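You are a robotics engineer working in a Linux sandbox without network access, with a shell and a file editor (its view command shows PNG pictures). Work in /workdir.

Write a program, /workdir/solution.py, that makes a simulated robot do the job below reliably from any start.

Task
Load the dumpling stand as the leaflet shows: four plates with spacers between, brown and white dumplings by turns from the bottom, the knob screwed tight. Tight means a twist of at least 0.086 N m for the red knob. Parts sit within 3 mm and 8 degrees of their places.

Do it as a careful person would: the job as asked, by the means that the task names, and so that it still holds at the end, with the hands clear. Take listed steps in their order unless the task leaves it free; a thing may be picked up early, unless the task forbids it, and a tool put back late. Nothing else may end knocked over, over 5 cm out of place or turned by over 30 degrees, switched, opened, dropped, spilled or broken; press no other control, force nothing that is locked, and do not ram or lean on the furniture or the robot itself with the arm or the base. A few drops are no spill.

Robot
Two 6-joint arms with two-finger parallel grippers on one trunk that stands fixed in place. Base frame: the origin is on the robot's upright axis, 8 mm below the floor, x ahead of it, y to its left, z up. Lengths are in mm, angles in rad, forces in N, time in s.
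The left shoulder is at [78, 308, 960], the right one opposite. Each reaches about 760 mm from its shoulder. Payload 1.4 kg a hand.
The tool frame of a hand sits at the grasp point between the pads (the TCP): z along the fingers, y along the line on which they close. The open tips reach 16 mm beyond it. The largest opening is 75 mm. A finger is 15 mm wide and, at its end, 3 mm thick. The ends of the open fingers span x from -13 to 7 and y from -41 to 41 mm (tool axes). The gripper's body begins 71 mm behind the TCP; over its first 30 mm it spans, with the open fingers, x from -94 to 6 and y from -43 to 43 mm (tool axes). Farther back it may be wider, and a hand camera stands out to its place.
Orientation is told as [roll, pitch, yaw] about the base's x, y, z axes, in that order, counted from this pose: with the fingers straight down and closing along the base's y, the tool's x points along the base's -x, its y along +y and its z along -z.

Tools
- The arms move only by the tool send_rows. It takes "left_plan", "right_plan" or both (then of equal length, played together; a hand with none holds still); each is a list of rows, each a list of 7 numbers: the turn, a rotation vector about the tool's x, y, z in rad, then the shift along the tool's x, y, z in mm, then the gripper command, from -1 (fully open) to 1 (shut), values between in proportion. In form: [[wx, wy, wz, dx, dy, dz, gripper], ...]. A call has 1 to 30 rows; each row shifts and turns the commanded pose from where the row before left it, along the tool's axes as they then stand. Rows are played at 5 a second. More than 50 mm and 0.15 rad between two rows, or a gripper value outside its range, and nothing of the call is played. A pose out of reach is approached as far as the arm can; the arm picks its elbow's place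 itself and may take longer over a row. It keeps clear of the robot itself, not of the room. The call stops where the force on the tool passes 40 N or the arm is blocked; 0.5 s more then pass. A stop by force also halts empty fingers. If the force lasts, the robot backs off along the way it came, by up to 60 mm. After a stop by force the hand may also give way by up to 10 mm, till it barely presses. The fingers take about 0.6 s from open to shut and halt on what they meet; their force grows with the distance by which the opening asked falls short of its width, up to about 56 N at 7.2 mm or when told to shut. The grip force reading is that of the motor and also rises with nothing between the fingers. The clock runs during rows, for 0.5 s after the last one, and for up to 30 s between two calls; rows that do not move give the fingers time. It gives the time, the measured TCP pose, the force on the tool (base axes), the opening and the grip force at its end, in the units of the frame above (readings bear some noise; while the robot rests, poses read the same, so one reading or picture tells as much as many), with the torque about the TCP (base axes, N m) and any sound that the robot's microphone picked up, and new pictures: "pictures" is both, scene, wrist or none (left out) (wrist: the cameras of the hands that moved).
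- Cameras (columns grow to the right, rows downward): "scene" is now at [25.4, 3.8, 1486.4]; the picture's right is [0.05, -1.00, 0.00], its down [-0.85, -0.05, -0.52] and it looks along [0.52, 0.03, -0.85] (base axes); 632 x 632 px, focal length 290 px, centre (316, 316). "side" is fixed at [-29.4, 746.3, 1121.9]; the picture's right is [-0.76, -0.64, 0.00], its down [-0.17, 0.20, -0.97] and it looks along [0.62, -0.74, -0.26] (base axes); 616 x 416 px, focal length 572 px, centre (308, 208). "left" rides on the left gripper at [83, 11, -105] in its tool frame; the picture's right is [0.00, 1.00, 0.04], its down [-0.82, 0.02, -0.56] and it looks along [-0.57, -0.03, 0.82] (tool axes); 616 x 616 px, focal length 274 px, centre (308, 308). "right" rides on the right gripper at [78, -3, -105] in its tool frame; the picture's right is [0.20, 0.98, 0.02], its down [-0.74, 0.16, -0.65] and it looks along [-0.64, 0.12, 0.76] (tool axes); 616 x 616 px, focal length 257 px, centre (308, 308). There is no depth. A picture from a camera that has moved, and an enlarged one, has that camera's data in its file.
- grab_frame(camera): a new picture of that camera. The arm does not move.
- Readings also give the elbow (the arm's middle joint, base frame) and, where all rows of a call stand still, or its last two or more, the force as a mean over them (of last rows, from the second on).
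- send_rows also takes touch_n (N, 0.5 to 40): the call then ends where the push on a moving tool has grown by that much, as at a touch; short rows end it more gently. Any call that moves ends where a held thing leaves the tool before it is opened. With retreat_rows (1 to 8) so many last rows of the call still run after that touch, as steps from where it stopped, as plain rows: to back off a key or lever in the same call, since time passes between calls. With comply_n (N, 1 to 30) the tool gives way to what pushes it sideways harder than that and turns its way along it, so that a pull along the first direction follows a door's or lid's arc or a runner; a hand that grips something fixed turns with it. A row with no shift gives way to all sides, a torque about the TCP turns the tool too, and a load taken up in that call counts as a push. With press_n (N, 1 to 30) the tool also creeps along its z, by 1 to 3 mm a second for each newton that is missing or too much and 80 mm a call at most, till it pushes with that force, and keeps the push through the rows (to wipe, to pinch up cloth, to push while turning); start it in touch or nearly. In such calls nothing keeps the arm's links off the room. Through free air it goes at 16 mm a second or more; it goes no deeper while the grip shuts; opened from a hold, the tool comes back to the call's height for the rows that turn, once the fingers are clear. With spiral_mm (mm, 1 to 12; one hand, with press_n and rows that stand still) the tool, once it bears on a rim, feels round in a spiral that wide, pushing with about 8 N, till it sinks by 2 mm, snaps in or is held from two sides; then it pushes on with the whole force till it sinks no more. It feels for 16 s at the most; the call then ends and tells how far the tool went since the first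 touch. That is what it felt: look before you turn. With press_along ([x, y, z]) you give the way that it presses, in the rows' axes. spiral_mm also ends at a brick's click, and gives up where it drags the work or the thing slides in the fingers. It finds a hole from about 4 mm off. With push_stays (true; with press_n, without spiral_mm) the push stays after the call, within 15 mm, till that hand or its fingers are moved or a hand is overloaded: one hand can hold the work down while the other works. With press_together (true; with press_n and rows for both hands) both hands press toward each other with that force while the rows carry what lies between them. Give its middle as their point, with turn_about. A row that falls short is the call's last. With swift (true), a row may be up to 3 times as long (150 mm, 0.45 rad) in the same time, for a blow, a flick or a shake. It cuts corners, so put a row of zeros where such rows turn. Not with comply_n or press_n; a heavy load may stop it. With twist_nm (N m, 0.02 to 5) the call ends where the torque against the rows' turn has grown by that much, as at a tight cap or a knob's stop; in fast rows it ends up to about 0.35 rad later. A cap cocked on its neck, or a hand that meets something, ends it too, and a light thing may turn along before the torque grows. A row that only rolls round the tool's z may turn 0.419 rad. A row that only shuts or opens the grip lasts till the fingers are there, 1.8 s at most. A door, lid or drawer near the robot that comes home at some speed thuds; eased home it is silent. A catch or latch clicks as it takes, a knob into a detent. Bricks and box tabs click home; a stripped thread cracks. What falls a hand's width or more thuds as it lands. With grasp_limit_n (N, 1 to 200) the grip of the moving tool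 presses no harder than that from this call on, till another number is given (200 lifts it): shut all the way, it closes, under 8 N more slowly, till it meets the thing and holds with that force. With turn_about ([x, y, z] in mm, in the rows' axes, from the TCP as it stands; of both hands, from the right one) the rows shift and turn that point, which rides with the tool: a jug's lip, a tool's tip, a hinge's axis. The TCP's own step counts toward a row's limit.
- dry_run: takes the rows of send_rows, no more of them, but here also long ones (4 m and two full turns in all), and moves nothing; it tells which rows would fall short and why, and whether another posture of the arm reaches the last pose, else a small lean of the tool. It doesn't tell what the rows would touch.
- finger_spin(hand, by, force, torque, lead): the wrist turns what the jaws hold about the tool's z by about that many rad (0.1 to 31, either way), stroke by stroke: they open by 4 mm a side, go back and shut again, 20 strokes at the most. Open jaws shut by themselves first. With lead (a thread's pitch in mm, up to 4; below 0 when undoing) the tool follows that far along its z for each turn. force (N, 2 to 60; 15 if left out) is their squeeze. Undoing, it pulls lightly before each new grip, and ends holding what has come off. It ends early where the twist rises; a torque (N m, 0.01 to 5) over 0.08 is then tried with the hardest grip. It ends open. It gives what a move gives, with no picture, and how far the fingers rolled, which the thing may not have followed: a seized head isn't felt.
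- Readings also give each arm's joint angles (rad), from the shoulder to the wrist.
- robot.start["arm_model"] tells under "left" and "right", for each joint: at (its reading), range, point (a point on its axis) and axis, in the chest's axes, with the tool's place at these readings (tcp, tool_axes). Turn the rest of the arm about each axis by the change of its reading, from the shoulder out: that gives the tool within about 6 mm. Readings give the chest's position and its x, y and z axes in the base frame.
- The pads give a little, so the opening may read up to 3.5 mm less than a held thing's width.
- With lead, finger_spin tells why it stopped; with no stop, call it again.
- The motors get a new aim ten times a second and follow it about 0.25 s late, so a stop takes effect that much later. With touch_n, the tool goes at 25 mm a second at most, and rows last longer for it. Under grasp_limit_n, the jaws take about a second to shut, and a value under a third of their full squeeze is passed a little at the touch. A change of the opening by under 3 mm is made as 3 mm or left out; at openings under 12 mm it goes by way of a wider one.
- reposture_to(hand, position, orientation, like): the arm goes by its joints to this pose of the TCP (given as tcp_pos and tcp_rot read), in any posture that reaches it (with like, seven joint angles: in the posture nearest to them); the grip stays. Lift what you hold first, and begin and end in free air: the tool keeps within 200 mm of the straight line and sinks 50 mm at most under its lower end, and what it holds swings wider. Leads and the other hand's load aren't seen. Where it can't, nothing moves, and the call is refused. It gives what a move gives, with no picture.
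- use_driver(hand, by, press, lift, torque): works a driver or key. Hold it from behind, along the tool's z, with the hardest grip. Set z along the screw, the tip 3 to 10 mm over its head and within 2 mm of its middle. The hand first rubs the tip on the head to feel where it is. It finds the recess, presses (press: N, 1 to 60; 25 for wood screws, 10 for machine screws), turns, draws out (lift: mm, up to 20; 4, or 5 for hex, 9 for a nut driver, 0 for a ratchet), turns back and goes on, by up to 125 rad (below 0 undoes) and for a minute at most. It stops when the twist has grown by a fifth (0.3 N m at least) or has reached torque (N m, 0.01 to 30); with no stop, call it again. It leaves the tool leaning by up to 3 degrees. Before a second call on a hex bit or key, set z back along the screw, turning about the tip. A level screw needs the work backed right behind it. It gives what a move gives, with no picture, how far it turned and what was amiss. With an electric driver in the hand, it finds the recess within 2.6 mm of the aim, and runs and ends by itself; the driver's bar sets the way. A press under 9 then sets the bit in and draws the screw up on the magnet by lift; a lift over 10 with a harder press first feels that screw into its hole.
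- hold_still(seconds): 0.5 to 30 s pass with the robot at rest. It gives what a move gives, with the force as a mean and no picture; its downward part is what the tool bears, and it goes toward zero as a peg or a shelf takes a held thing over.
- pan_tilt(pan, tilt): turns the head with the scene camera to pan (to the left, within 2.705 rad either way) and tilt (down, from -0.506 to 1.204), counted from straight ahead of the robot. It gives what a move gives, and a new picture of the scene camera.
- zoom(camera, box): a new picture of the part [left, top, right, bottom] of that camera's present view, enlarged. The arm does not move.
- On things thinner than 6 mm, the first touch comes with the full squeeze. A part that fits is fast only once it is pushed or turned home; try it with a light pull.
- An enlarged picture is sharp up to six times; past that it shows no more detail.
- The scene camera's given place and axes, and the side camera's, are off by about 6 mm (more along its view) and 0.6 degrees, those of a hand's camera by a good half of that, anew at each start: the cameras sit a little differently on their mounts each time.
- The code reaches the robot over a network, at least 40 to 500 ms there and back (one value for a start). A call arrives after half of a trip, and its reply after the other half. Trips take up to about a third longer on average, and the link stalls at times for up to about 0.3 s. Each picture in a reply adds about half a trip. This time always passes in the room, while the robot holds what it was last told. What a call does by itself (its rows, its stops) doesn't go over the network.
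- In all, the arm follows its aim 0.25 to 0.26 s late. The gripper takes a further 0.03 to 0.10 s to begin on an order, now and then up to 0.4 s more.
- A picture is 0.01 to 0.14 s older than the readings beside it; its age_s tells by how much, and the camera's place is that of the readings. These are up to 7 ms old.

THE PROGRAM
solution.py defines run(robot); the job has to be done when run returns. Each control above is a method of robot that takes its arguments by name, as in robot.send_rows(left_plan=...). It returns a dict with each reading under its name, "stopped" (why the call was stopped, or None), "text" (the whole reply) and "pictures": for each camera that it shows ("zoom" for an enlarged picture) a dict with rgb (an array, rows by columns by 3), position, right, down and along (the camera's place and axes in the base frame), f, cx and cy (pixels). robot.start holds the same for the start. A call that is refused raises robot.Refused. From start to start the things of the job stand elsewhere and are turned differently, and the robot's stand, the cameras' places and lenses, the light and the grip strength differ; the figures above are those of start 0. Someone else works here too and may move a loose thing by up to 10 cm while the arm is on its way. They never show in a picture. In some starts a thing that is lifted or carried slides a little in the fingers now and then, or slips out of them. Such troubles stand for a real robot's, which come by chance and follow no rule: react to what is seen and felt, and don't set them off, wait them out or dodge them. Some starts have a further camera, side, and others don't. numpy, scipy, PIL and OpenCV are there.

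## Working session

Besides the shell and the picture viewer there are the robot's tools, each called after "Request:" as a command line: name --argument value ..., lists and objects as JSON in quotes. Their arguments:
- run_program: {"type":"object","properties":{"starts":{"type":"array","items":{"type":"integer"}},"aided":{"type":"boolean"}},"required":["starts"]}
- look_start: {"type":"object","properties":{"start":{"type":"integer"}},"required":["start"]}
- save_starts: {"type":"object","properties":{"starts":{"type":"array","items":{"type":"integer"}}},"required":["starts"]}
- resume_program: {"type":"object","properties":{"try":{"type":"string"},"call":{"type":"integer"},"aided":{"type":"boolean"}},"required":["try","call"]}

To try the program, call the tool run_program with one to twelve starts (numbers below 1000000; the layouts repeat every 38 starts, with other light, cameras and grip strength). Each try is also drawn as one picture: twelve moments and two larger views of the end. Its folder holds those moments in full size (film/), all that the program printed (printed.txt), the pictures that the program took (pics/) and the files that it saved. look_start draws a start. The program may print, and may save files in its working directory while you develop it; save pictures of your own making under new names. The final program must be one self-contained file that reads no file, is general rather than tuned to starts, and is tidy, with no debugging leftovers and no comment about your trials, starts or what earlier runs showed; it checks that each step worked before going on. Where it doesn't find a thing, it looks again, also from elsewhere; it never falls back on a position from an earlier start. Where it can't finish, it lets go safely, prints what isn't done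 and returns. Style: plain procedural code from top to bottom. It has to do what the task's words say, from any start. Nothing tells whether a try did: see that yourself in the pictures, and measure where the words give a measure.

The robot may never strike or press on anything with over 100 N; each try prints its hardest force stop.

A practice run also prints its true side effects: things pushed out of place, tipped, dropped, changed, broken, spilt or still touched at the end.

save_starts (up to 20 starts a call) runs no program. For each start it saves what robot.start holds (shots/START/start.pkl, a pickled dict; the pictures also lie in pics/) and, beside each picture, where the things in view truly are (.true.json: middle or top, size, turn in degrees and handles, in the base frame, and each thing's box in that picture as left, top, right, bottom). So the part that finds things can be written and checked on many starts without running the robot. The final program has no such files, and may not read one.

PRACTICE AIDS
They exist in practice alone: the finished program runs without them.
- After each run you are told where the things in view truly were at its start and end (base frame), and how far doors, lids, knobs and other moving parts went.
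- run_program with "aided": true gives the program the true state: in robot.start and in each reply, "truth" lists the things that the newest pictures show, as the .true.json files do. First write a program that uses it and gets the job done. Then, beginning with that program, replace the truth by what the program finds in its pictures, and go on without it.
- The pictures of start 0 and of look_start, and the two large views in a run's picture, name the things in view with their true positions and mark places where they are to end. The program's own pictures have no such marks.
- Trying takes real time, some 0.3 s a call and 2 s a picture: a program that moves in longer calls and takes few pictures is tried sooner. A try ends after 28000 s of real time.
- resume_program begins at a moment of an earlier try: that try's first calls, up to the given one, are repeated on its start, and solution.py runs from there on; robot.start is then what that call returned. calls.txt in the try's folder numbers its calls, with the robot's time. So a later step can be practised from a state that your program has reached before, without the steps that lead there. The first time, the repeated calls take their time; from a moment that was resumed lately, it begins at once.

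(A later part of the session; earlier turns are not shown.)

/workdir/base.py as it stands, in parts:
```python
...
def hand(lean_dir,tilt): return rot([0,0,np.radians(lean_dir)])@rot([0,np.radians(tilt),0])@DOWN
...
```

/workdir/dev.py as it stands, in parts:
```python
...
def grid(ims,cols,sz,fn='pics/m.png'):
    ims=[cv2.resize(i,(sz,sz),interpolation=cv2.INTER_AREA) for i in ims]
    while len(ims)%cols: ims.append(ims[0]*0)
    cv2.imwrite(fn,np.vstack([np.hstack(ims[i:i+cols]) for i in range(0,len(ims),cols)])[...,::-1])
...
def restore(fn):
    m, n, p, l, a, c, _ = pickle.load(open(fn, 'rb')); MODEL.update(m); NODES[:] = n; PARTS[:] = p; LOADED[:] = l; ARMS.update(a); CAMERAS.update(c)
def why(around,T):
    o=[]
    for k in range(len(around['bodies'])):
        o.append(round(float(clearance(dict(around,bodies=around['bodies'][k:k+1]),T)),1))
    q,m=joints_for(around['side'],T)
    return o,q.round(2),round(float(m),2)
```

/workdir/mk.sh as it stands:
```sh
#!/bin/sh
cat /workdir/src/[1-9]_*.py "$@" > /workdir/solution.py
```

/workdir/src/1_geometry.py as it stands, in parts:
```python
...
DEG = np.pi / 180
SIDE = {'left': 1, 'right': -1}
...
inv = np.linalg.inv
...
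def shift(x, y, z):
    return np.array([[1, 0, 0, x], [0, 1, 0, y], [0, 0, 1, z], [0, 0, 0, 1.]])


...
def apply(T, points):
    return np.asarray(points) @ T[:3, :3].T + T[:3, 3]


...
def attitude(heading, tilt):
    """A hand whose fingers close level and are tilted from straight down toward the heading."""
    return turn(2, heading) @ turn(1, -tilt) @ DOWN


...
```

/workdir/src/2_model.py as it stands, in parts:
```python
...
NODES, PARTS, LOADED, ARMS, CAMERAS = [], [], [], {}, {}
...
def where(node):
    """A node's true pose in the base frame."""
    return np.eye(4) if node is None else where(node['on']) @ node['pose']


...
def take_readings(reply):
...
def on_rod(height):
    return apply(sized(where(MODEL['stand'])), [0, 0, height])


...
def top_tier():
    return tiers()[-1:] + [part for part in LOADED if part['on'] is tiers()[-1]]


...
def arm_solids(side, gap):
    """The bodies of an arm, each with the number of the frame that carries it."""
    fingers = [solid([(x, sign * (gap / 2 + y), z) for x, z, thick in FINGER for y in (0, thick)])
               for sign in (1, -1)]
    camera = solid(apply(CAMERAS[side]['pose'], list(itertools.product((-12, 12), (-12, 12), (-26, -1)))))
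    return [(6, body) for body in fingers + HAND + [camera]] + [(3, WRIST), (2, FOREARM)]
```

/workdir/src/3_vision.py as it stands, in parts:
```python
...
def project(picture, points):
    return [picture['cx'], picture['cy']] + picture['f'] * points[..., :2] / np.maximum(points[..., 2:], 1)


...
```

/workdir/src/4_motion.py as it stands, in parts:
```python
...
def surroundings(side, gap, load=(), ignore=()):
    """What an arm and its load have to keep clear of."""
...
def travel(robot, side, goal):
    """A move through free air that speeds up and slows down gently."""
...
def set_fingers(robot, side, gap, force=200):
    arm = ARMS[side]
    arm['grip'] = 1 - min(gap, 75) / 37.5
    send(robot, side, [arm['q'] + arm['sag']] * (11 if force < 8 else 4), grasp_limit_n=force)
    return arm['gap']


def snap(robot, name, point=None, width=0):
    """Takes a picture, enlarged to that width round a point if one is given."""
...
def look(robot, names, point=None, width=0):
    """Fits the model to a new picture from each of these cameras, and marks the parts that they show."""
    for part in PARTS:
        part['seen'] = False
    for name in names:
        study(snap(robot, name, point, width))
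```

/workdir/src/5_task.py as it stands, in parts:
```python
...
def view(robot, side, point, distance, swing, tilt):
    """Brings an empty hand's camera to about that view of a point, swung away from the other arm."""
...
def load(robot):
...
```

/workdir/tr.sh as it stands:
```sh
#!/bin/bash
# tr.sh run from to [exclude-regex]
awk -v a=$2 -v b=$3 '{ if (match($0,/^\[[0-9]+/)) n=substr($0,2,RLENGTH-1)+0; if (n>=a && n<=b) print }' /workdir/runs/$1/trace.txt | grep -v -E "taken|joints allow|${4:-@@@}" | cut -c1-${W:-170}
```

View /workdir/pics/m.png

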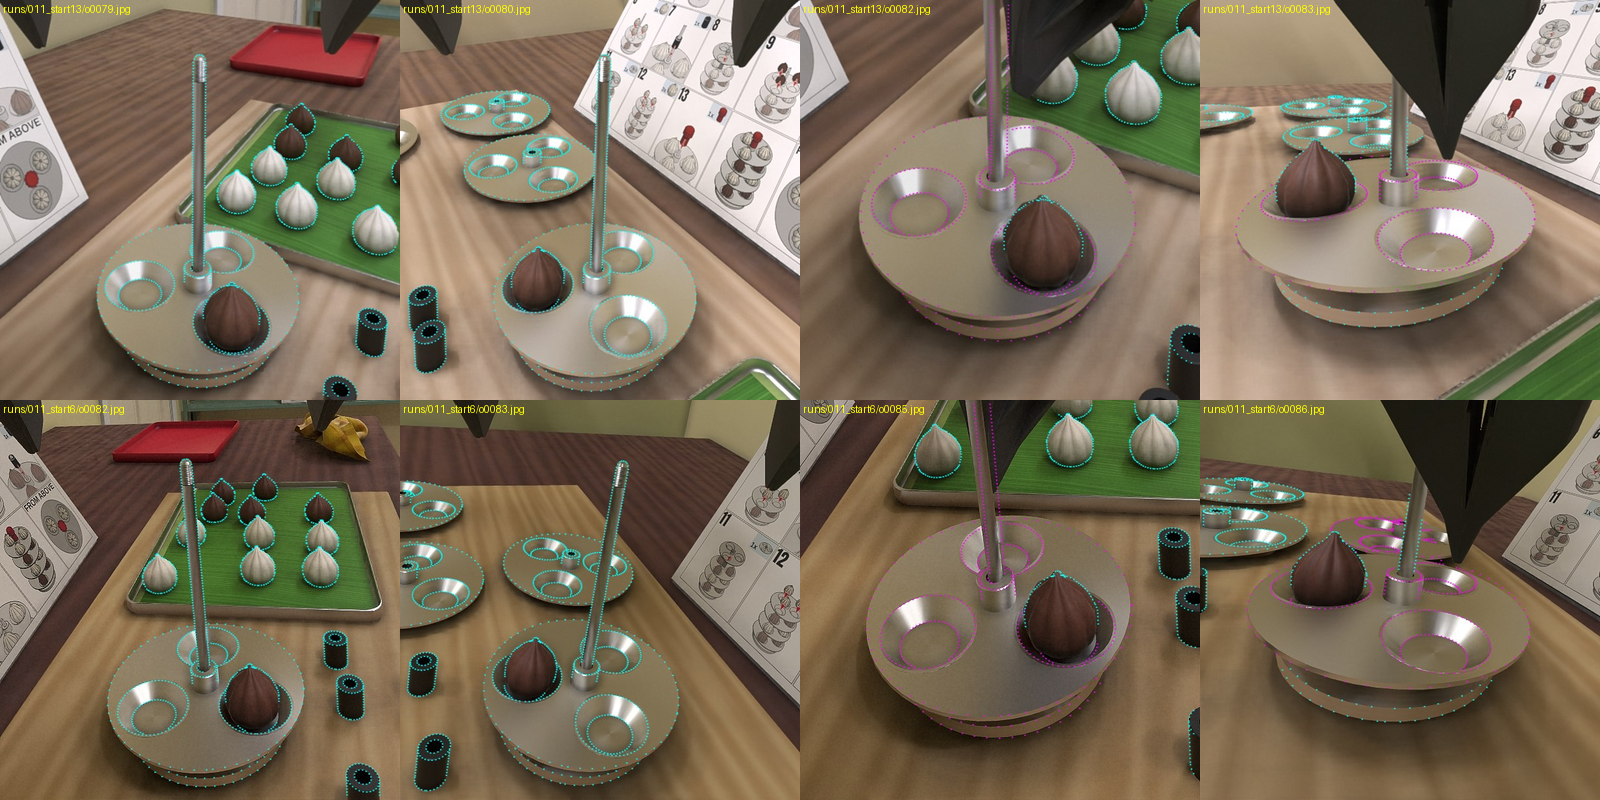

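```bash
cd /workdir && W=220 ./tr.sh 011_start13 86 170 "  drive|settle" | head -90
```

```text
[90 179s] look scene survey<recover s=0.973 14 
[90 179s] look scene survey<recover s=0.974 3 
[90 179s] look scene survey<recover s=0.973 17 
[91 186s] TRUTH stand foot (570.0, -110.0, 844.0, 2, -6.0)
[91 186s] TRUTH brown dumpling (537.0, -89.0, 788.0, 2, 7.0)
[91 186s] TRUTH steamer plate (569.0, -111.0, 779.0, 2, -4.0)
[92 186s] TRUTH steamer plate (569.0, -111.0, 779.0, 2, -3.0)
[92 186s] look left turn_plate<present_well s=0.974 2 pl3:0.69/9(6.7 0.3 -2.5|0.9 0.1)
[93 186s] TRUTH stand foot (571.0, -110.0, 844.0, 1, -5.0)
[93 186s] TRUTH brown dumpling (537.0, -90.0, 788.0, 1, 8.0)
[93 186s] TRUTH steamer plate (570.0, -111.0, 779.0, 1, -3.0)
[93 186s] look right turn_plate<present_well s=0.975 6 pl2:0.43/8(1.9 -0.9 2.0|0.4 0.0) pl1:0.44/24(-1.0 0.8 -2.9|0.4 0.3) pl3:0.50/8 pl0:0.56/17(-1.4 1.5 -3.2|0.2 0.3)
[93 186s] NOTE TROUBLE the top plate is not where it was
[93 186s] STEP 2 dumpling []
[94 188s] TRUTH stand foot (570.0, -111.0, 844.0, 1, -5.0)
[94 188s] TRUTH brown dumpling (537.0, -90.0, 787.0, 1, 8.0)
[94 188s] TRUTH steamer plate (570.0, -112.0, 778.0, 1, -2.0)
[95 191s] TRUTH stand foot (569.0, -112.0, 843.0, 0, -5.0)
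[95 191s] TRUTH brown dumpling (537.0, -91.0, 787.0, 0, 8.0)
[95 191s] TRUTH steamer plate (570.0, -112.0, 778.0, 0, -2.0)
[99 197s] look scene survey<recover s=0.975 14 
[99 197s] look scene survey<recover s=0.975 3 
[99 197s] look scene survey<recover s=0.975 17 
[100 205s] TRUTH stand foot (573.0, -111.0, 844.0, 1, -2.0)
[100 205s] TRUTH brown dumpling (539.0, -92.0, 788.0, 1, 11.0)
[100 205s] TRUTH steamer plate (573.0, -112.0, 778.0, 1, 1.0)
[101 205s] look left turn_plate<present_well s=0.975 1 
[102 205s] look right turn_plate<present_well s=0.975 6 pl2:0.44/3 pl1:0.60/19(-0.9 0.9 -2.0|0.2 0.2)
[102 205s] NOTE TROUBLE the top plate is not where it was
[102 205s] STEP 2 dumpling []
[103 207s] TRUTH stand foot (571.0, -111.0, 844.0, 1, -1.0)
[103 207s] TRUTH brown dumpling (537.0, -92.0, 786.0, 4, 12.0)
[103 207s] TRUTH steamer plate (572.0, -111.0, 779.0, 4, 1.0)
[104 209s] TRUTH stand foot (572.0, -112.0, 843.0, 0, -1.0)
[104 209s] TRUTH brown dumpling (538.0, -93.0, 787.0, 0, 12.0)
[104 209s] TRUTH steamer plate (573.0, -112.0, 778.0, 0, 1.0)
[108 216s] look scene survey<recover s=0.975 14 
[108 216s] look scene survey<recover s=0.975 3 
[108 216s] look scene survey<recover s=0.975 17 
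[109 223s] TRUTH stand foot (577.0, -110.0, 845.0, 2, 1.0)
[109 223s] TRUTH brown dumpling (541.0, -94.0, 789.0, 2, 14.0)
[109 223s] TRUTH steamer plate (576.0, -112.0, 779.0, 2, 4.0)
[110 223s] TRUTH stand foot (577.0, -110.0, 845.0, 2, 2.0)
[110 223s] TRUTH brown dumpling (541.0, -94.0, 789.0, 2, 15.0)
[110 223s] look left turn_plate<present_well s=0.975 1 
[111 223s] look right turn_plate<present_well s=0.975 6 pl2:0.44/5 pl1:0.49/26(-1.0 1.0 -2.8|0.3 0.3)
[111 223s] NOTE TROUBLE the top plate is not where it was
[111 223s] STEP 2 dumpling []
[112 225s] TRUTH stand foot (576.0, -110.0, 845.0, 1, 4.0)
[112 225s] TRUTH brown dumpling (540.0, -95.0, 786.0, 4, 17.0)
[112 225s] TRUTH steamer plate (576.0, -111.0, 779.0, 4, 6.0)
[113 228s] TRUTH stand foot (576.0, -112.0, 843.0, 0, 4.0)
[113 228s] TRUTH brown dumpling (541.0, -96.0, 786.0, 2, 17.0)
[113 228s] TRUTH steamer plate (577.0, -112.0, 778.0, 2, 6.0)
[117 234s] look scene survey<recover s=0.975 14 pl2:0.74/10(4.1 -2.6 0.6|1.5 5.0) pl2:0.74/10(4.1 -2.6 0.6|1.5 5.0)
[117 234s] look scene survey<recover s=0.975 3 
[117 234s] look scene survey<recover s=0.975 17 
[118 242s] TRUTH brown dumpling (541.0, -96.0, 786.0, 1, 17.0)
[118 242s] TRUTH steamer plate (577.0, -112.0, 778.0, 1, 6.0)
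[119 242s] TRUTH brown dumpling (541.0, -96.0, 787.0, 1, 17.0)
[119 242s] look left turn_plate<present_well s=0.975 1 
[120 242s] look right turn_plate<present_well s=0.975 6 pl2:0.79/21(-2.7 2.7 0.1|0.8 -0.1) st4:0.84/13(-1.1 -0.1 0.0|0.0 0.0) pl1:0.52/7 pl0:0.54/12(-0.1 0.5 1.2|0.2 0.0)
[121 245s] TRUTH brown dumpling (541.0, -96.0, 787.0, 0, 17.0)
[121 245s] TRUTH steamer plate (577.0, -112.0, 778.0, 0, 6.0)
[124 248s] TRUTH stand foot (576.0, -112.0, 844.0, 0, 4.0)
[125 249s] TRUTH brown dumpling (541.0, -97.0, 788.0, 2, 16.0)
[125 249s] TRUTH steamer plate (577.0, -113.0, 778.0, 2, 6.0)
[126 250s] TRUTH brown dumpling (541.0, -97.0, 788.0, 2, 17.0)
[127 251s] TRUTH brown dumpling (541.0, -96.0, 788.0, 2, 16.0)
[127 251s] TRUTH steamer plate (577.0, -112.0, 778.0, 2, 5.0)
[128 252s] TRUTH brown dumpling (541.0, -97.0, 788.0, 3, 17.0)
[128 252s] TRUTH steamer plate (577.0, -112.0, 778.0, 3, 6.0)
[128 252s] NOTE turn left -70.00 slip -0.02
[129 257s] TRUTH stand foot (567.0, -109.0, 845.0, 4, 0.0)
[129 257s] TRUTH brown dumpling (554.0, -76.0, 789.0, 6, -26.0)
[129 257s] TRUTH steamer plate (571.0, -111.0, 781.0, 6, -37.0)
[130 257s] seek pl2 [0. 0. 0. 0. 0. 0. 0. 0. 0. 0.]
[130 257s] look left turn_plate<present_well s=0.975 1 
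[130 257s] NOTE turn left -70.00 slip -70.02
[131 260s] TRUTH stand foot (572.0, -113.0, 843.0, 0, -2.0)
[131 260s] TRUTH brown dumpling (559.0, -76.0, 787.0, 0, -31.0)
[131 260s] TRUTH steamer plate (572.0, -113.0, 778.0, 0, -42.0)
[134 270s] look left inspect<turn_plate s=0.975 13 pl2:0.20/6 br6:0.22/4
[135 270s] look right inspect<turn_plate s=0.975 7 pl2:0.27/4 br6:0.09/3
[137 274s] look left turn_plate<present_well s=0.975 10 pl2:0.23/3 br6:0.21/1
[138 274s] look right turn_plate<present_well s=0.975 6 pl2:0.19/1 pl1:0.40/6 pl0:0.53/6 br6:0.18/0
[138 274s] NOTE TROUBLE the top plate is not where it was
[138 274s] STEP 2 dumpling [('pl2', 4), ('br6', 4)]
[145 292s] seek st4 (np.int64(50), array([0.5 , 0.51, 0.56, 0.56]))
[145 292s] seek pl2 (np.int64(17), array([0.62, 0.63, 0.67, 0.72]))
```

```bash
cd /workdir && cat > t9.py <<'E'
from dev import *
for d,c,n in (('runs/011_start13',80,81),('runs/011_start6',83,84)):
    restore(f'{d}/c{c:04d}.pkl')
    log=pickle.load(open(d+'/log.pkl','rb'))
    take_readings(log[n][2])
    around = surroundings('right', 0, ignore=top_tier())
    T=where(ARMS['right'])
    print(why(around,T))
    print(np.array([apply(inv(T),on_rod(h)) for h in range(60,200,15)]))
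E
export OMP_NUM_THREADS=1 OPENBLAS_NUM_THREADS=1; python3 t9.py; ls runs/011_start13/film runs/011_start6/film; ls runs/011_start13/pics | head -50; cat runs/011_start13/calls.txt | sed -n 78,84p | cut -c1-200
```

```text
([7.0, 21.2, 6.0, 25.0, 30.0, 30.0, 30.0, 30.0], array([ 0.19,  0.74,  1.58,  0.25,  0.4 , -0.53]), 0.78)
[[ -15.51   26.12   37.36]
 [ -24.97   26.01   26.25]
 [ -34.44   25.89   15.14]
 [ -43.91   25.78    4.04]
 [ -53.37   25.66   -7.07]
 [ -62.84   25.55  -18.18]
 [ -72.31   25.44  -29.29]
 [ -81.77   25.32  -40.4 ]
 [ -91.24   25.21  -51.5 ]
 [-100.71   25.09  -62.61]]
([5.9, 20.2, 8.3, 27.3, 30.0, 30.0, 30.0, 30.0], array([ 0.28,  0.4 ,  2.1 ,  0.08,  0.46, -0.62]), 0.94)
[[-14.06  25.12  36.05]
 [-23.24  24.99  25.33]
 [-32.42  24.86  14.62]
 [-41.61  24.74   3.9 ]
 [-50.79  24.61  -6.81]
 [-59.97  24.48 -17.53]
 [-69.16  24.35 -28.25]
 [-78.34  24.22 -38.96]
 [-87.52  24.09 -49.68]
 [-96.71  23.96 -60.39]]
runs/011_start13/film:
00_0s.png
01_25s.png
02_48s.png
03_76s.png
04_97s.png
05_117s.png
06_140s.png
07_166s.png
08_205s.png
09_257s.png
10_308s.png
11_363s.png

runs/011_start6/film:
00_0s.png
01_27s.png
02_51s.png
03_67s.png
04_89s.png
05_111s.png
06_137s.png
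07_169s.png
08_204s.png
09_243s.png
10_293s.png
11_332s.png
000_left.json
000_left.png
000_right.json
000_right.png
000_scene.json
000_scene.png
000_side.json
000_side.png
001_scene.json
001_scene.png
005_zoom.json
005_zoom.png
006_zoom.json
006_zoom.png
007_zoom.json
007_zoom.png
010_left.json
010_left.png
012_left.json
012_left.png
015_left.json
015_left.png
017_left.json
017_left.png
020_left.json
020_left.png
023_right.json
023_right.png
025_right.json
025_right.png
028_right.json
028_right.png
030_right.json
030_right.png
033_right.json
033_right.png
036_left.json
036_left.png
039_left.json
039_left.png
044_left.json
044_left.png
047_zoom.json
047_zoom.png
048_zoom.json
048_zoom.png
051_zoom.json
051_zoom.png
052_zoom.json
052_zoom.png
78 156.6 s send_rows
79 156.8 s zoom
80 157.1 s zoom
81 161.2 s send_rows
82 161.3 s zoom
83 161.7 s zoom
84 163.3 s send_rows
```

View /workdir/runs/011_start13/film.png

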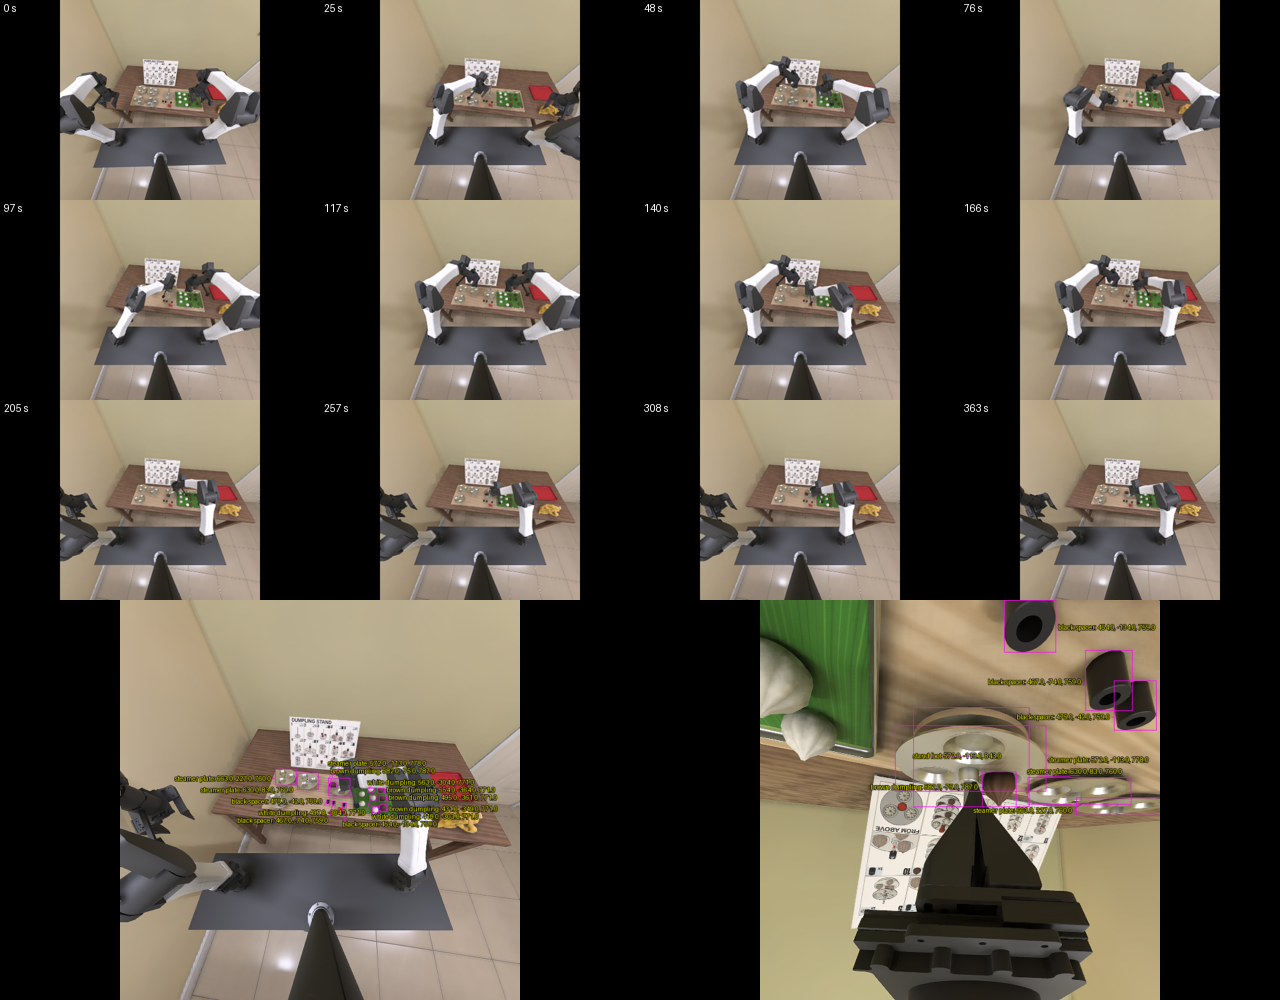

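```bash
cd /workdir && cat > /tmp/x_hand.py <<'E'

RESUME='/workdir/runs/011_start13/c0080.pkl'
def load(robot):
    out=[]
    ARMS['right']['grip']=1
    p=on_rod(150)+[-110,-60,0]
    for k,(h,t,g) in enumerate(((20,40,0),(60,40,0),(100,20,0),(100,60,0),(20,40,40),(100,20,40))):
        travel(robot,'right',shift(*p)@attitude(h*DEG,t*DEG))
        set_fingers(robot,'right',g)
        view(robot,'left',p+[0,0,50],300,20,60)
        look(robot,SIDE)
        pic=snap(robot,'left',apply(where(ARMS['right']),[-30,0,-50]),230)
        out.append((dict((k,pic[k]) for k in ('rgb','f','cx','cy')),inv(where(CAMERAS['left']))@where(ARMS['right']),ARMS['right']['gap']))
        pickle.dump(out,open('hand.pkl','wb'))
E
./mk.sh /tmp/x_hand.py
```

```text
(no output)
```

Request:
resume_program --try "011_start13" --call 80 --aided true

```text
start 13: the program ran to its end; ended at 195 s after 31 calls; force stops 0; side effects: none; picture: runs/012_start13/film.png
truly, at the start (base frame, mm): stand foot middle [565.0, -111.0, 843.0], turned -9.0 degrees; steamer plate middle [630.0, 83.0, 760.0], turned 122.0 degrees; brown dumpling middle [554.0, -428.0, 771.0], turned -126.0 degrees; brown dumpling middle [491.0, -422.0, 771.0], turned -16.0 degrees; brown dumpling middle [431.0, -437.0, 771.0], turned -147.0 degrees; black spacer middle [475.0, -42.0, 759.0], turned -178.0 degrees; steamer plate middle [663.0, 227.0, 760.0], turned 122.0 degrees; white dumpling middle [563.0, -304.0, 771.0], turned -29.0 degrees; white dumpling middle [497.0, -304.0, 771.0], turned -124.0 degrees; white dumpling middle [419.0, -303.0, 771.0], turned 17.0 degrees; black spacer middle [467.0, -74.0, 759.0], turned 134.0 degrees; steamer plate middle [471.0, 86.0, 760.0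], turned -12.0 degrees; brown dumpling middle [554.0, -364.0, 771.0], turned 136.0 degrees; brown dumpling middle [495.0, -361.0, 771.0], turned 26.0 degrees; brown dumpling middle [431.0, -349.0, 771.0], turned 160.0 degrees; black spacer middle [454.0, -134.0, 759.0], turned -58.0 degrees
truly, at the end (base frame, mm): stand foot middle [565.0, -111.0, 843.0], turned -9.0 degrees; steamer plate middle [630.0, 83.0, 760.0], turned 122.0 degrees; brown dumpling middle [554.0, -428.0, 771.0], turned -126.0 degrees; brown dumpling middle [535.0, -88.0, 787.0], turned 4.0 degrees; brown dumpling middle [431.0, -437.0, 771.0], turned -147.0 degrees; black spacer middle [475.0, -42.0, 759.0], turned -178.0 degrees; steamer plate middle [663.0, 227.0, 760.0], turned 122.0 degrees; white dumpling middle [563.0, -304.0, 771.0], turned -29.0 degrees; white dumpling middle [497.0, -304.0, 771.0], turned -124.0 degrees; white dumpling middle [419.0, -303.0, 771.0], turned 17.0 degrees; black spacer middle [467.0, -74.0, 759.0], turned 134.0 degrees; steamer plate middle [566.0, -111.0, 778.0], turned -7.0 degrees; brown dumpling middle [554.0, -364.0, 771.0], turned 136.0 degrees; brown dumpling middle [495.0, -361.0, 771.0], turned 26.0 degrees; brown dumpling middle [431.0, -349.0, 771.0], turned 160.0 degrees; black spacer middle [454.0, -134.0, 759.0], turned -58.0 degrees
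```

```bash
cd /workdir && cat > t10.py <<'E'
from dev import *
restore('runs/011_start13/c0080.pkl')
ims=[]
for pic,T,gap in pickle.load(open('runs/012_start13/hand.pkl','rb')):
    im=(255*(pic['rgb']/255.)**.5).astype(np.uint8).copy()
    for (j,b),col in zip(arm_solids('right',gap)[:6],[(255,0,0),(0,255,0),(0,0,255),(255,255,0),(0,255,255),(255,0,255)]):
        px=project(pic,apply(T,b['corners']))
        h=cv2.convexHull(px.astype(np.int32))
        cv2.polylines(im,[h],True,col,1,cv2.LINE_AA)
        for u in px: cv2.circle(im,tuple(int(v) for v in u),3,col,-1)
    ims.append(im[::-1,::-1]); print(apply(inv(T),[0,0,0]))
grid(ims,3,600)
E
python3 t10.py
```

```text
[-69.49 293.74 -82.89]
[-211.19  228.55   38.74]
[-306.28   51.52   -0.72]
[-238.61   54.94  197.4 ]
[-70.21 294.17 -81.01]
[-308.3    53.02   -1.07]
```

View /workdir/pics/m.png

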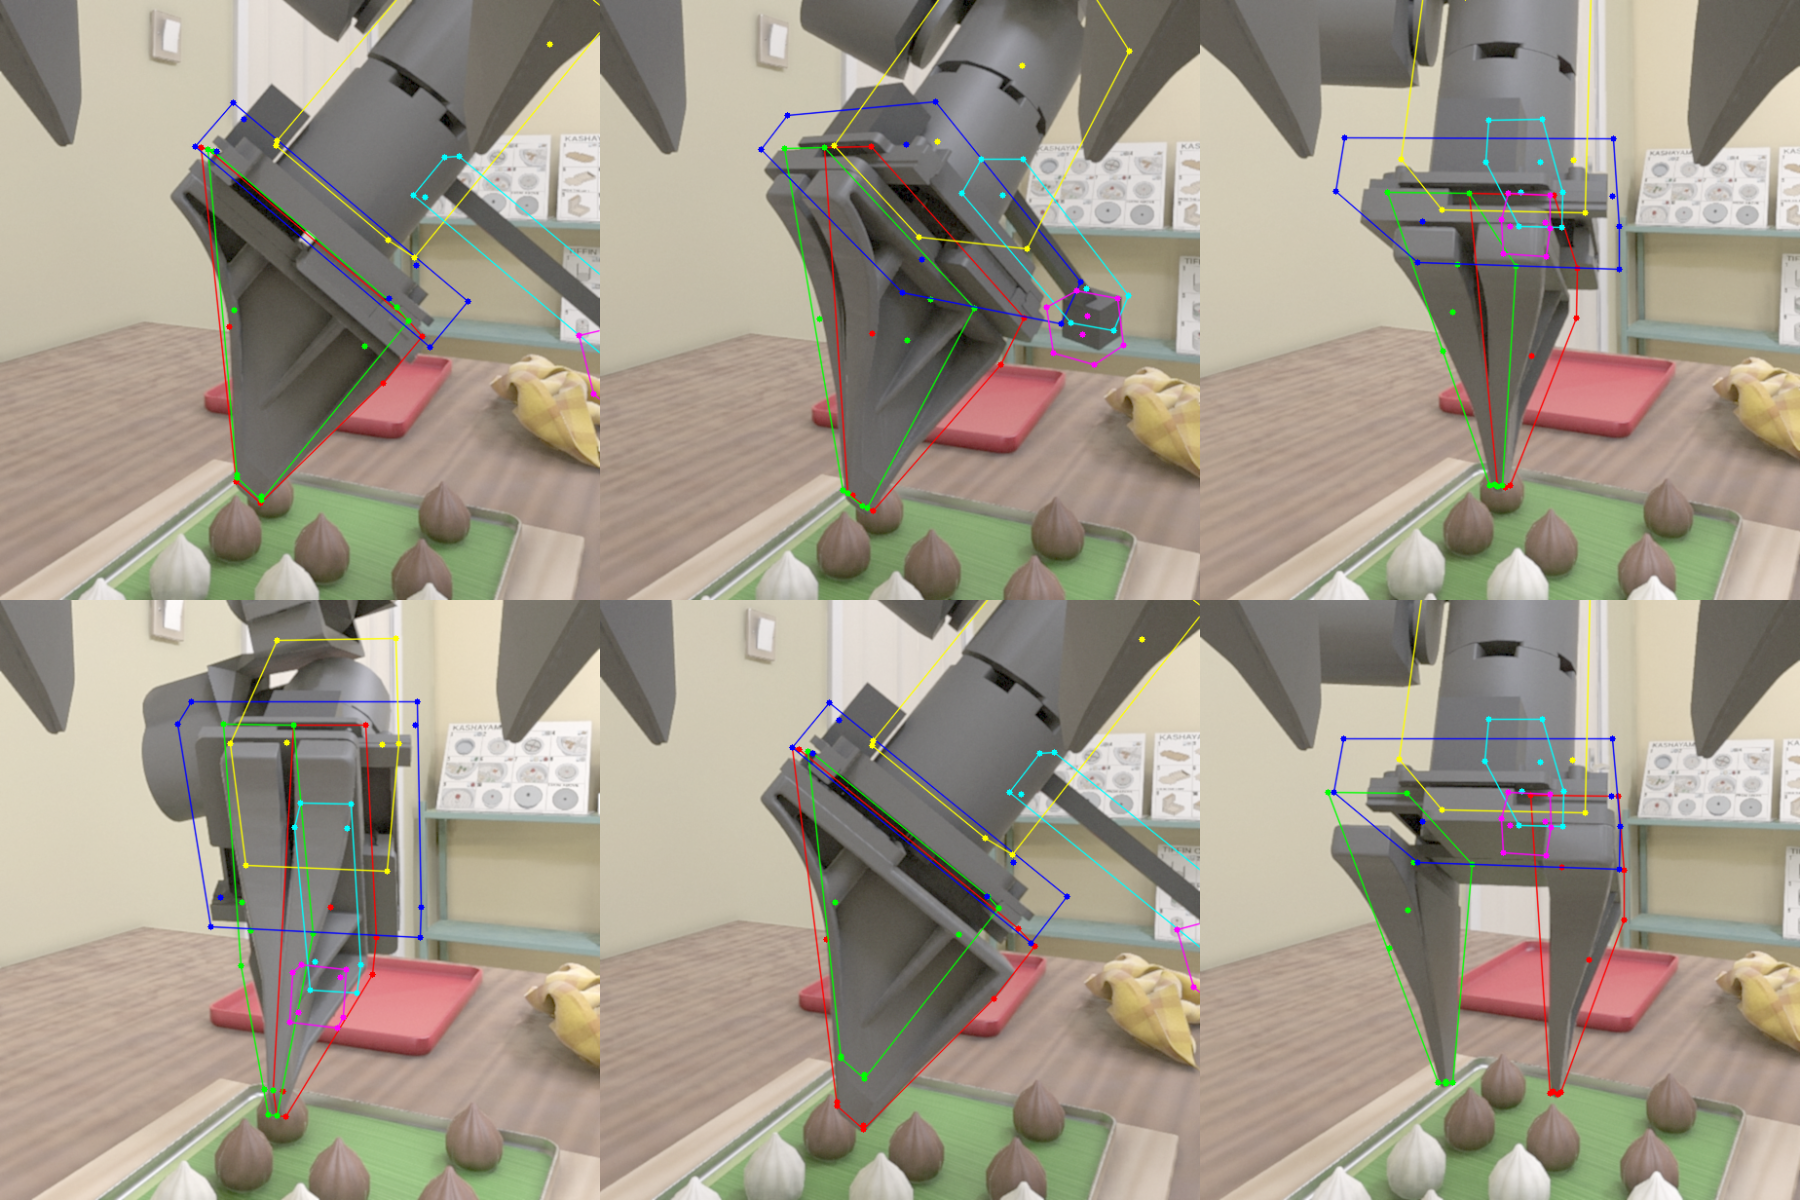

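```bash
cd /workdir && cat > t10.py <<'E'
from dev import *
restore('runs/011_start13/c0080.pkl')
ims=[]
H=pickle.load(open('runs/012_start13/hand.pkl','rb'))
for k,mode in ((0,0),(3,1)):
    pic,T,gap=H[k]
    im=(255*(pic['rgb']/255.)**.5).astype(np.uint8)[::-1,::-1]; n=im.shape[0]; s=900/n
    im=cv2.resize(im,(900,900),interpolation=cv2.INTER_CUBIC)
    P=lambda p: tuple(int(v) for v in (n-project(pic,apply(T,p)))*s)
    if mode==0:
        for x in range(-110,31,10):
            for z in range(-130,21,10): cv2.circle(im,P([x,20,z]),2,(255,255,0) if x%50 or z%50 else (255,0,0),-1)
    else:
        for y in range(-50,51,10):
            for z in range(-130,21,10): cv2.circle(im,P([-92,y,z]),2,(255,255,0) if y%50 or z%50 else (255,0,0),-1)
    ims.append(im)
grid(ims,2,900)
E
python3 t10.py
```

```text
(no output)
```

View /workdir/pics/m.png

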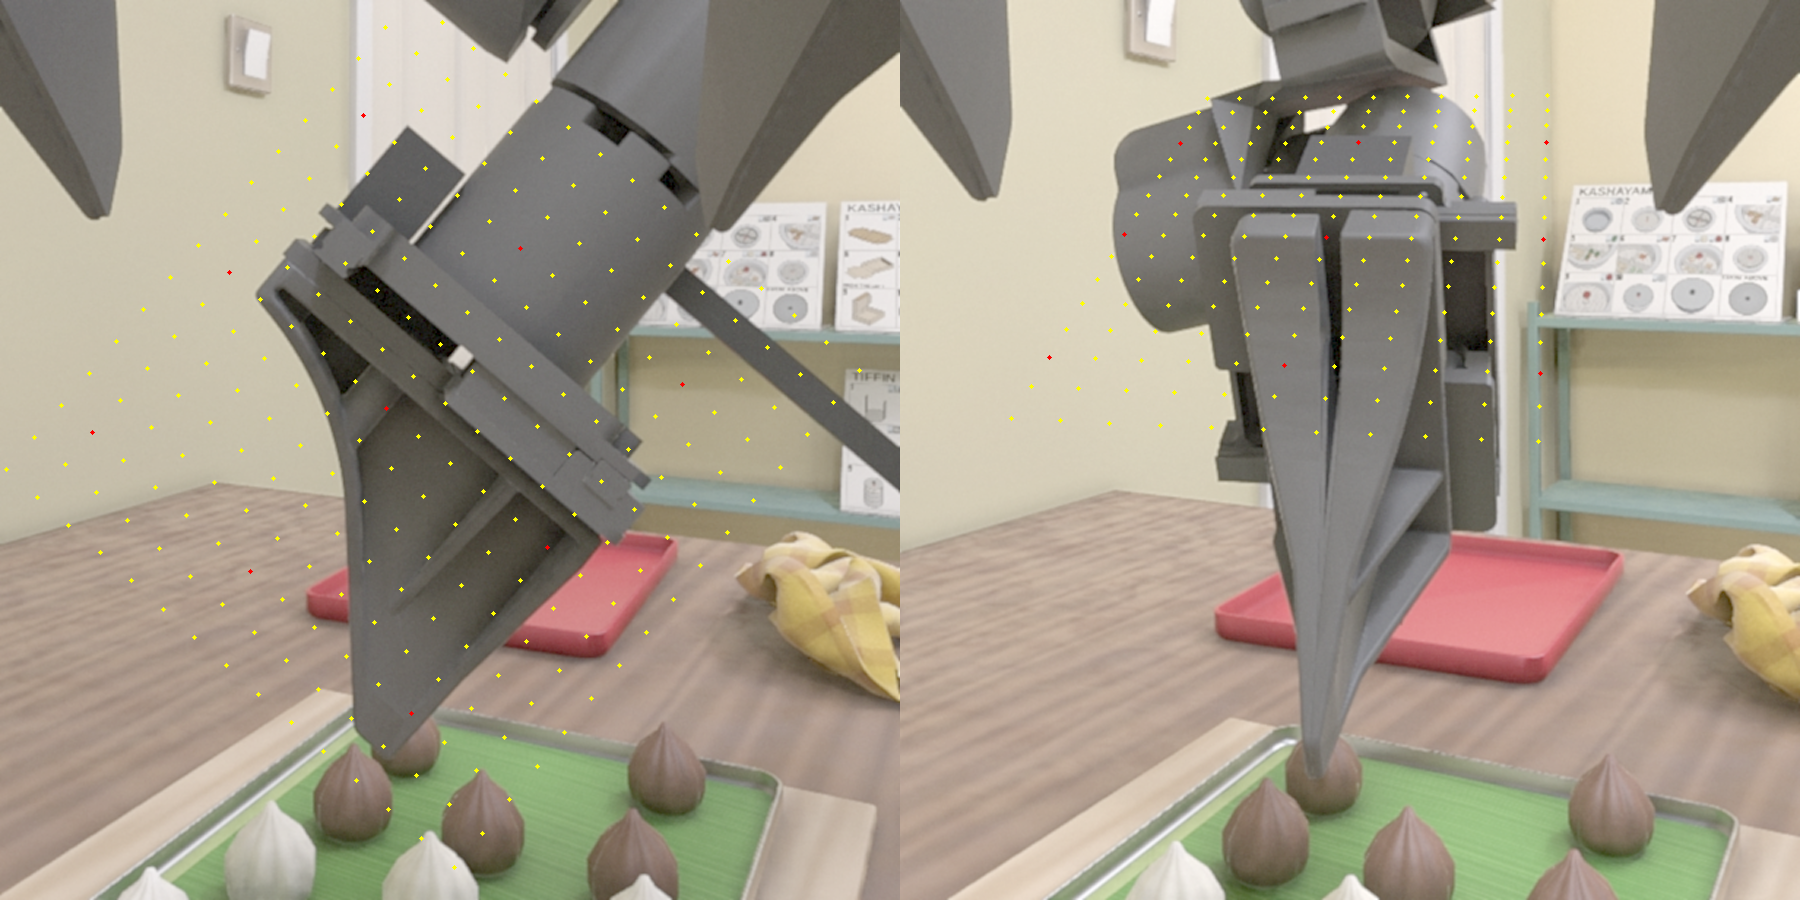

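```bash
cd /workdir && for s in 0 6 11 13 16 19; do echo == $s; awk '/STEP 1 /{exit} /STEP 0/{p=1} p' runs/011_start$s/trace.txt | grep -E "NOTE (hold|lowered|dip|placed)|TRUTH stand|PLAN" | cut -c1-120 | tail -9; done; echo; for s in 0 11 16 19; do echo == $s; awk '/STEP/{st=$4} /TRUTH stand/{ if ($9+0>0) printf "%s:%s:%s ", st,$1,$9 }' runs/011_start$s/trace.txt; echo; done
```

```text
== 0
[41 100s] TRUTH stand foot (620.0, -24.0, 854.0, 6, 169.0)
[43 102s] TRUTH stand foot (619.0, -22.0, 855.0, 7, 170.0)
[44 103s] TRUTH stand foot (620.0, -22.0, 855.0, 6, 170.0)
[49 110s] TRUTH stand foot (628.0, -29.0, 850.0, 0, 170.0)
[54 122s] PLAN 23.24 pl3 [546. 313. 762.] left [12. 54.] [629. -28. 768.] 
[67 142s] NOTE hold 6.22 [-29.99   0.  ] tilt 53.56
[82 162s] NOTE dip -9.54 [-0.57  0.76]
[88 180s] NOTE lowered 0.99
[93 188s] NOTE placed True [-0.03  0.34  0.17  0.   -0.    0.04]
== 6
[26 71s] PLAN 24.95 pl3 [483. 224. 762.] left [-40.  54.] [423. -93. 768.] 
[37 91s] NOTE hold 9.30 [-47.26   0.  ] tilt 54.40
[50 111s] TRUTH stand foot (427.0, -101.0, 842.0, 0, -111.0)
[50 111s] NOTE dip -16.36 [-0.78  0.64]
[56 128s] NOTE lowered 0.44
[61 137s] NOTE placed True [ 0.38  0.14  0.17  0.   -0.    0.  ]
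== 11
[26 68s] PLAN 23.91 pl3 [396.  92. 756.] left [-42.  53.] [ 539. -103.  761.] 
[35 84s] NOTE hold 8.07 [-30.09   0.  ] tilt 53.03
[45 98s] NOTE dip -13.97 [-0.35  0.85]
[51 114s] TRUTH stand foot (539.0, -99.0, 836.0, 1, -97.0)
[51 114s] NOTE lowered 5.43
[52 116s] TRUTH stand foot (539.0, -99.0, 836.0, 1, -96.0)
[53 119s] TRUTH stand foot (539.0, -98.0, 836.0, 0, -96.0)
[56 123s] NOTE placed True [-0.34  0.22  0.19  0.   -0.    0.07]
== 13
[26 66s] PLAN 25.51 pl2 [482.  80. 750.] left [-37.  54.] [ 578. -118.  755.] 
[35 80s] NOTE hold 9.43 [-28.9   0. ] tilt 54.62
[43 92s] NOTE dip -10.45 [-1.05  1.02]
[49 108s] TRUTH stand foot (566.0, -111.0, 844.0, 0, -9.0)
[49 108s] NOTE lowered 4.13
[50 110s] TRUTH stand foot (565.0, -112.0, 844.0, 0, -9.0)
[54 117s] NOTE placed True [ 0.41 -0.1   0.27  0.   -0.    0.  ]
== 16
[26 66s] PLAN 23.22 pl1 [495. 267. 761.] left [-34.  54.] [458.  81. 767.] 
[35 80s] NOTE hold 11.80 [-18.86   0.  ] tilt 54.26
[45 93s] NOTE dip -14.80 [-1.01  0.95]
[51 109s] NOTE lowered 0.39
[56 117s] NOTE placed True [-0.04  0.46  0.19  0.   -0.   -0.01]
== 19
[26 70s] PLAN 27.00 pl2 [452. 393. 756.] left [-27.  54.] [505.  53. 761.] 
[35 86s] NOTE hold 9.75 [11.03  0.  ] tilt 55.05
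[45 102s] NOTE dip -15.31 [-0.92  0.78]
[51 118s] NOTE lowered 2.30
[56 127s] NOTE placed True [ 0.34  0.08  0.17  0.   -0.    0.  ]

== 0
0:[39:1, 0:[41:6, 0:[43:7, 0:[44:6, 2:[142:1, 2:[145:2, 2:[147:1, 2:[148:1, 2:[174:2, 2:[177:2, 2:[179:2, 2:[180:3, 2:[181:1, 3:[236:2, 12:[668:1, 12:[670:6, 12:[672:8, 12:[673:8, 12:[674:8, 12:[675:8, 12:[676:8, 12:[677:9, 12:[678:9, 12:[679:9, 12:[680:7, 12:[681:6, 12:[683:7, 12:[684:7, 12:[772:1, 12:[773:1, 12:[775:2, 12:[797:3, 12:[799:3, 12:[801:7, 12:[802:8, 12:[803:9, 12:[804:10, 12:[806:10, 12:[807:11, 12:[808:11, 12:[810:11, 12:[811:11, 12:[857:2, 12:[859:3, 12:[861:5, 12:[862:5, 12:[863:5, 12:[864:5, 12:[866:5, 12:[868:5, 12:[869:4, 12:[870:4, 12:[871:4, 12:[872:3, 
== 11
0:[51:1, 0:[52:1, 2:[80:1, 2:[83:1, 2:[85:1, 2:[88:1, 
== 16
7:[230:1, 7:[234:2, 7:[243:2, 7:[245:3, 
== 19
```

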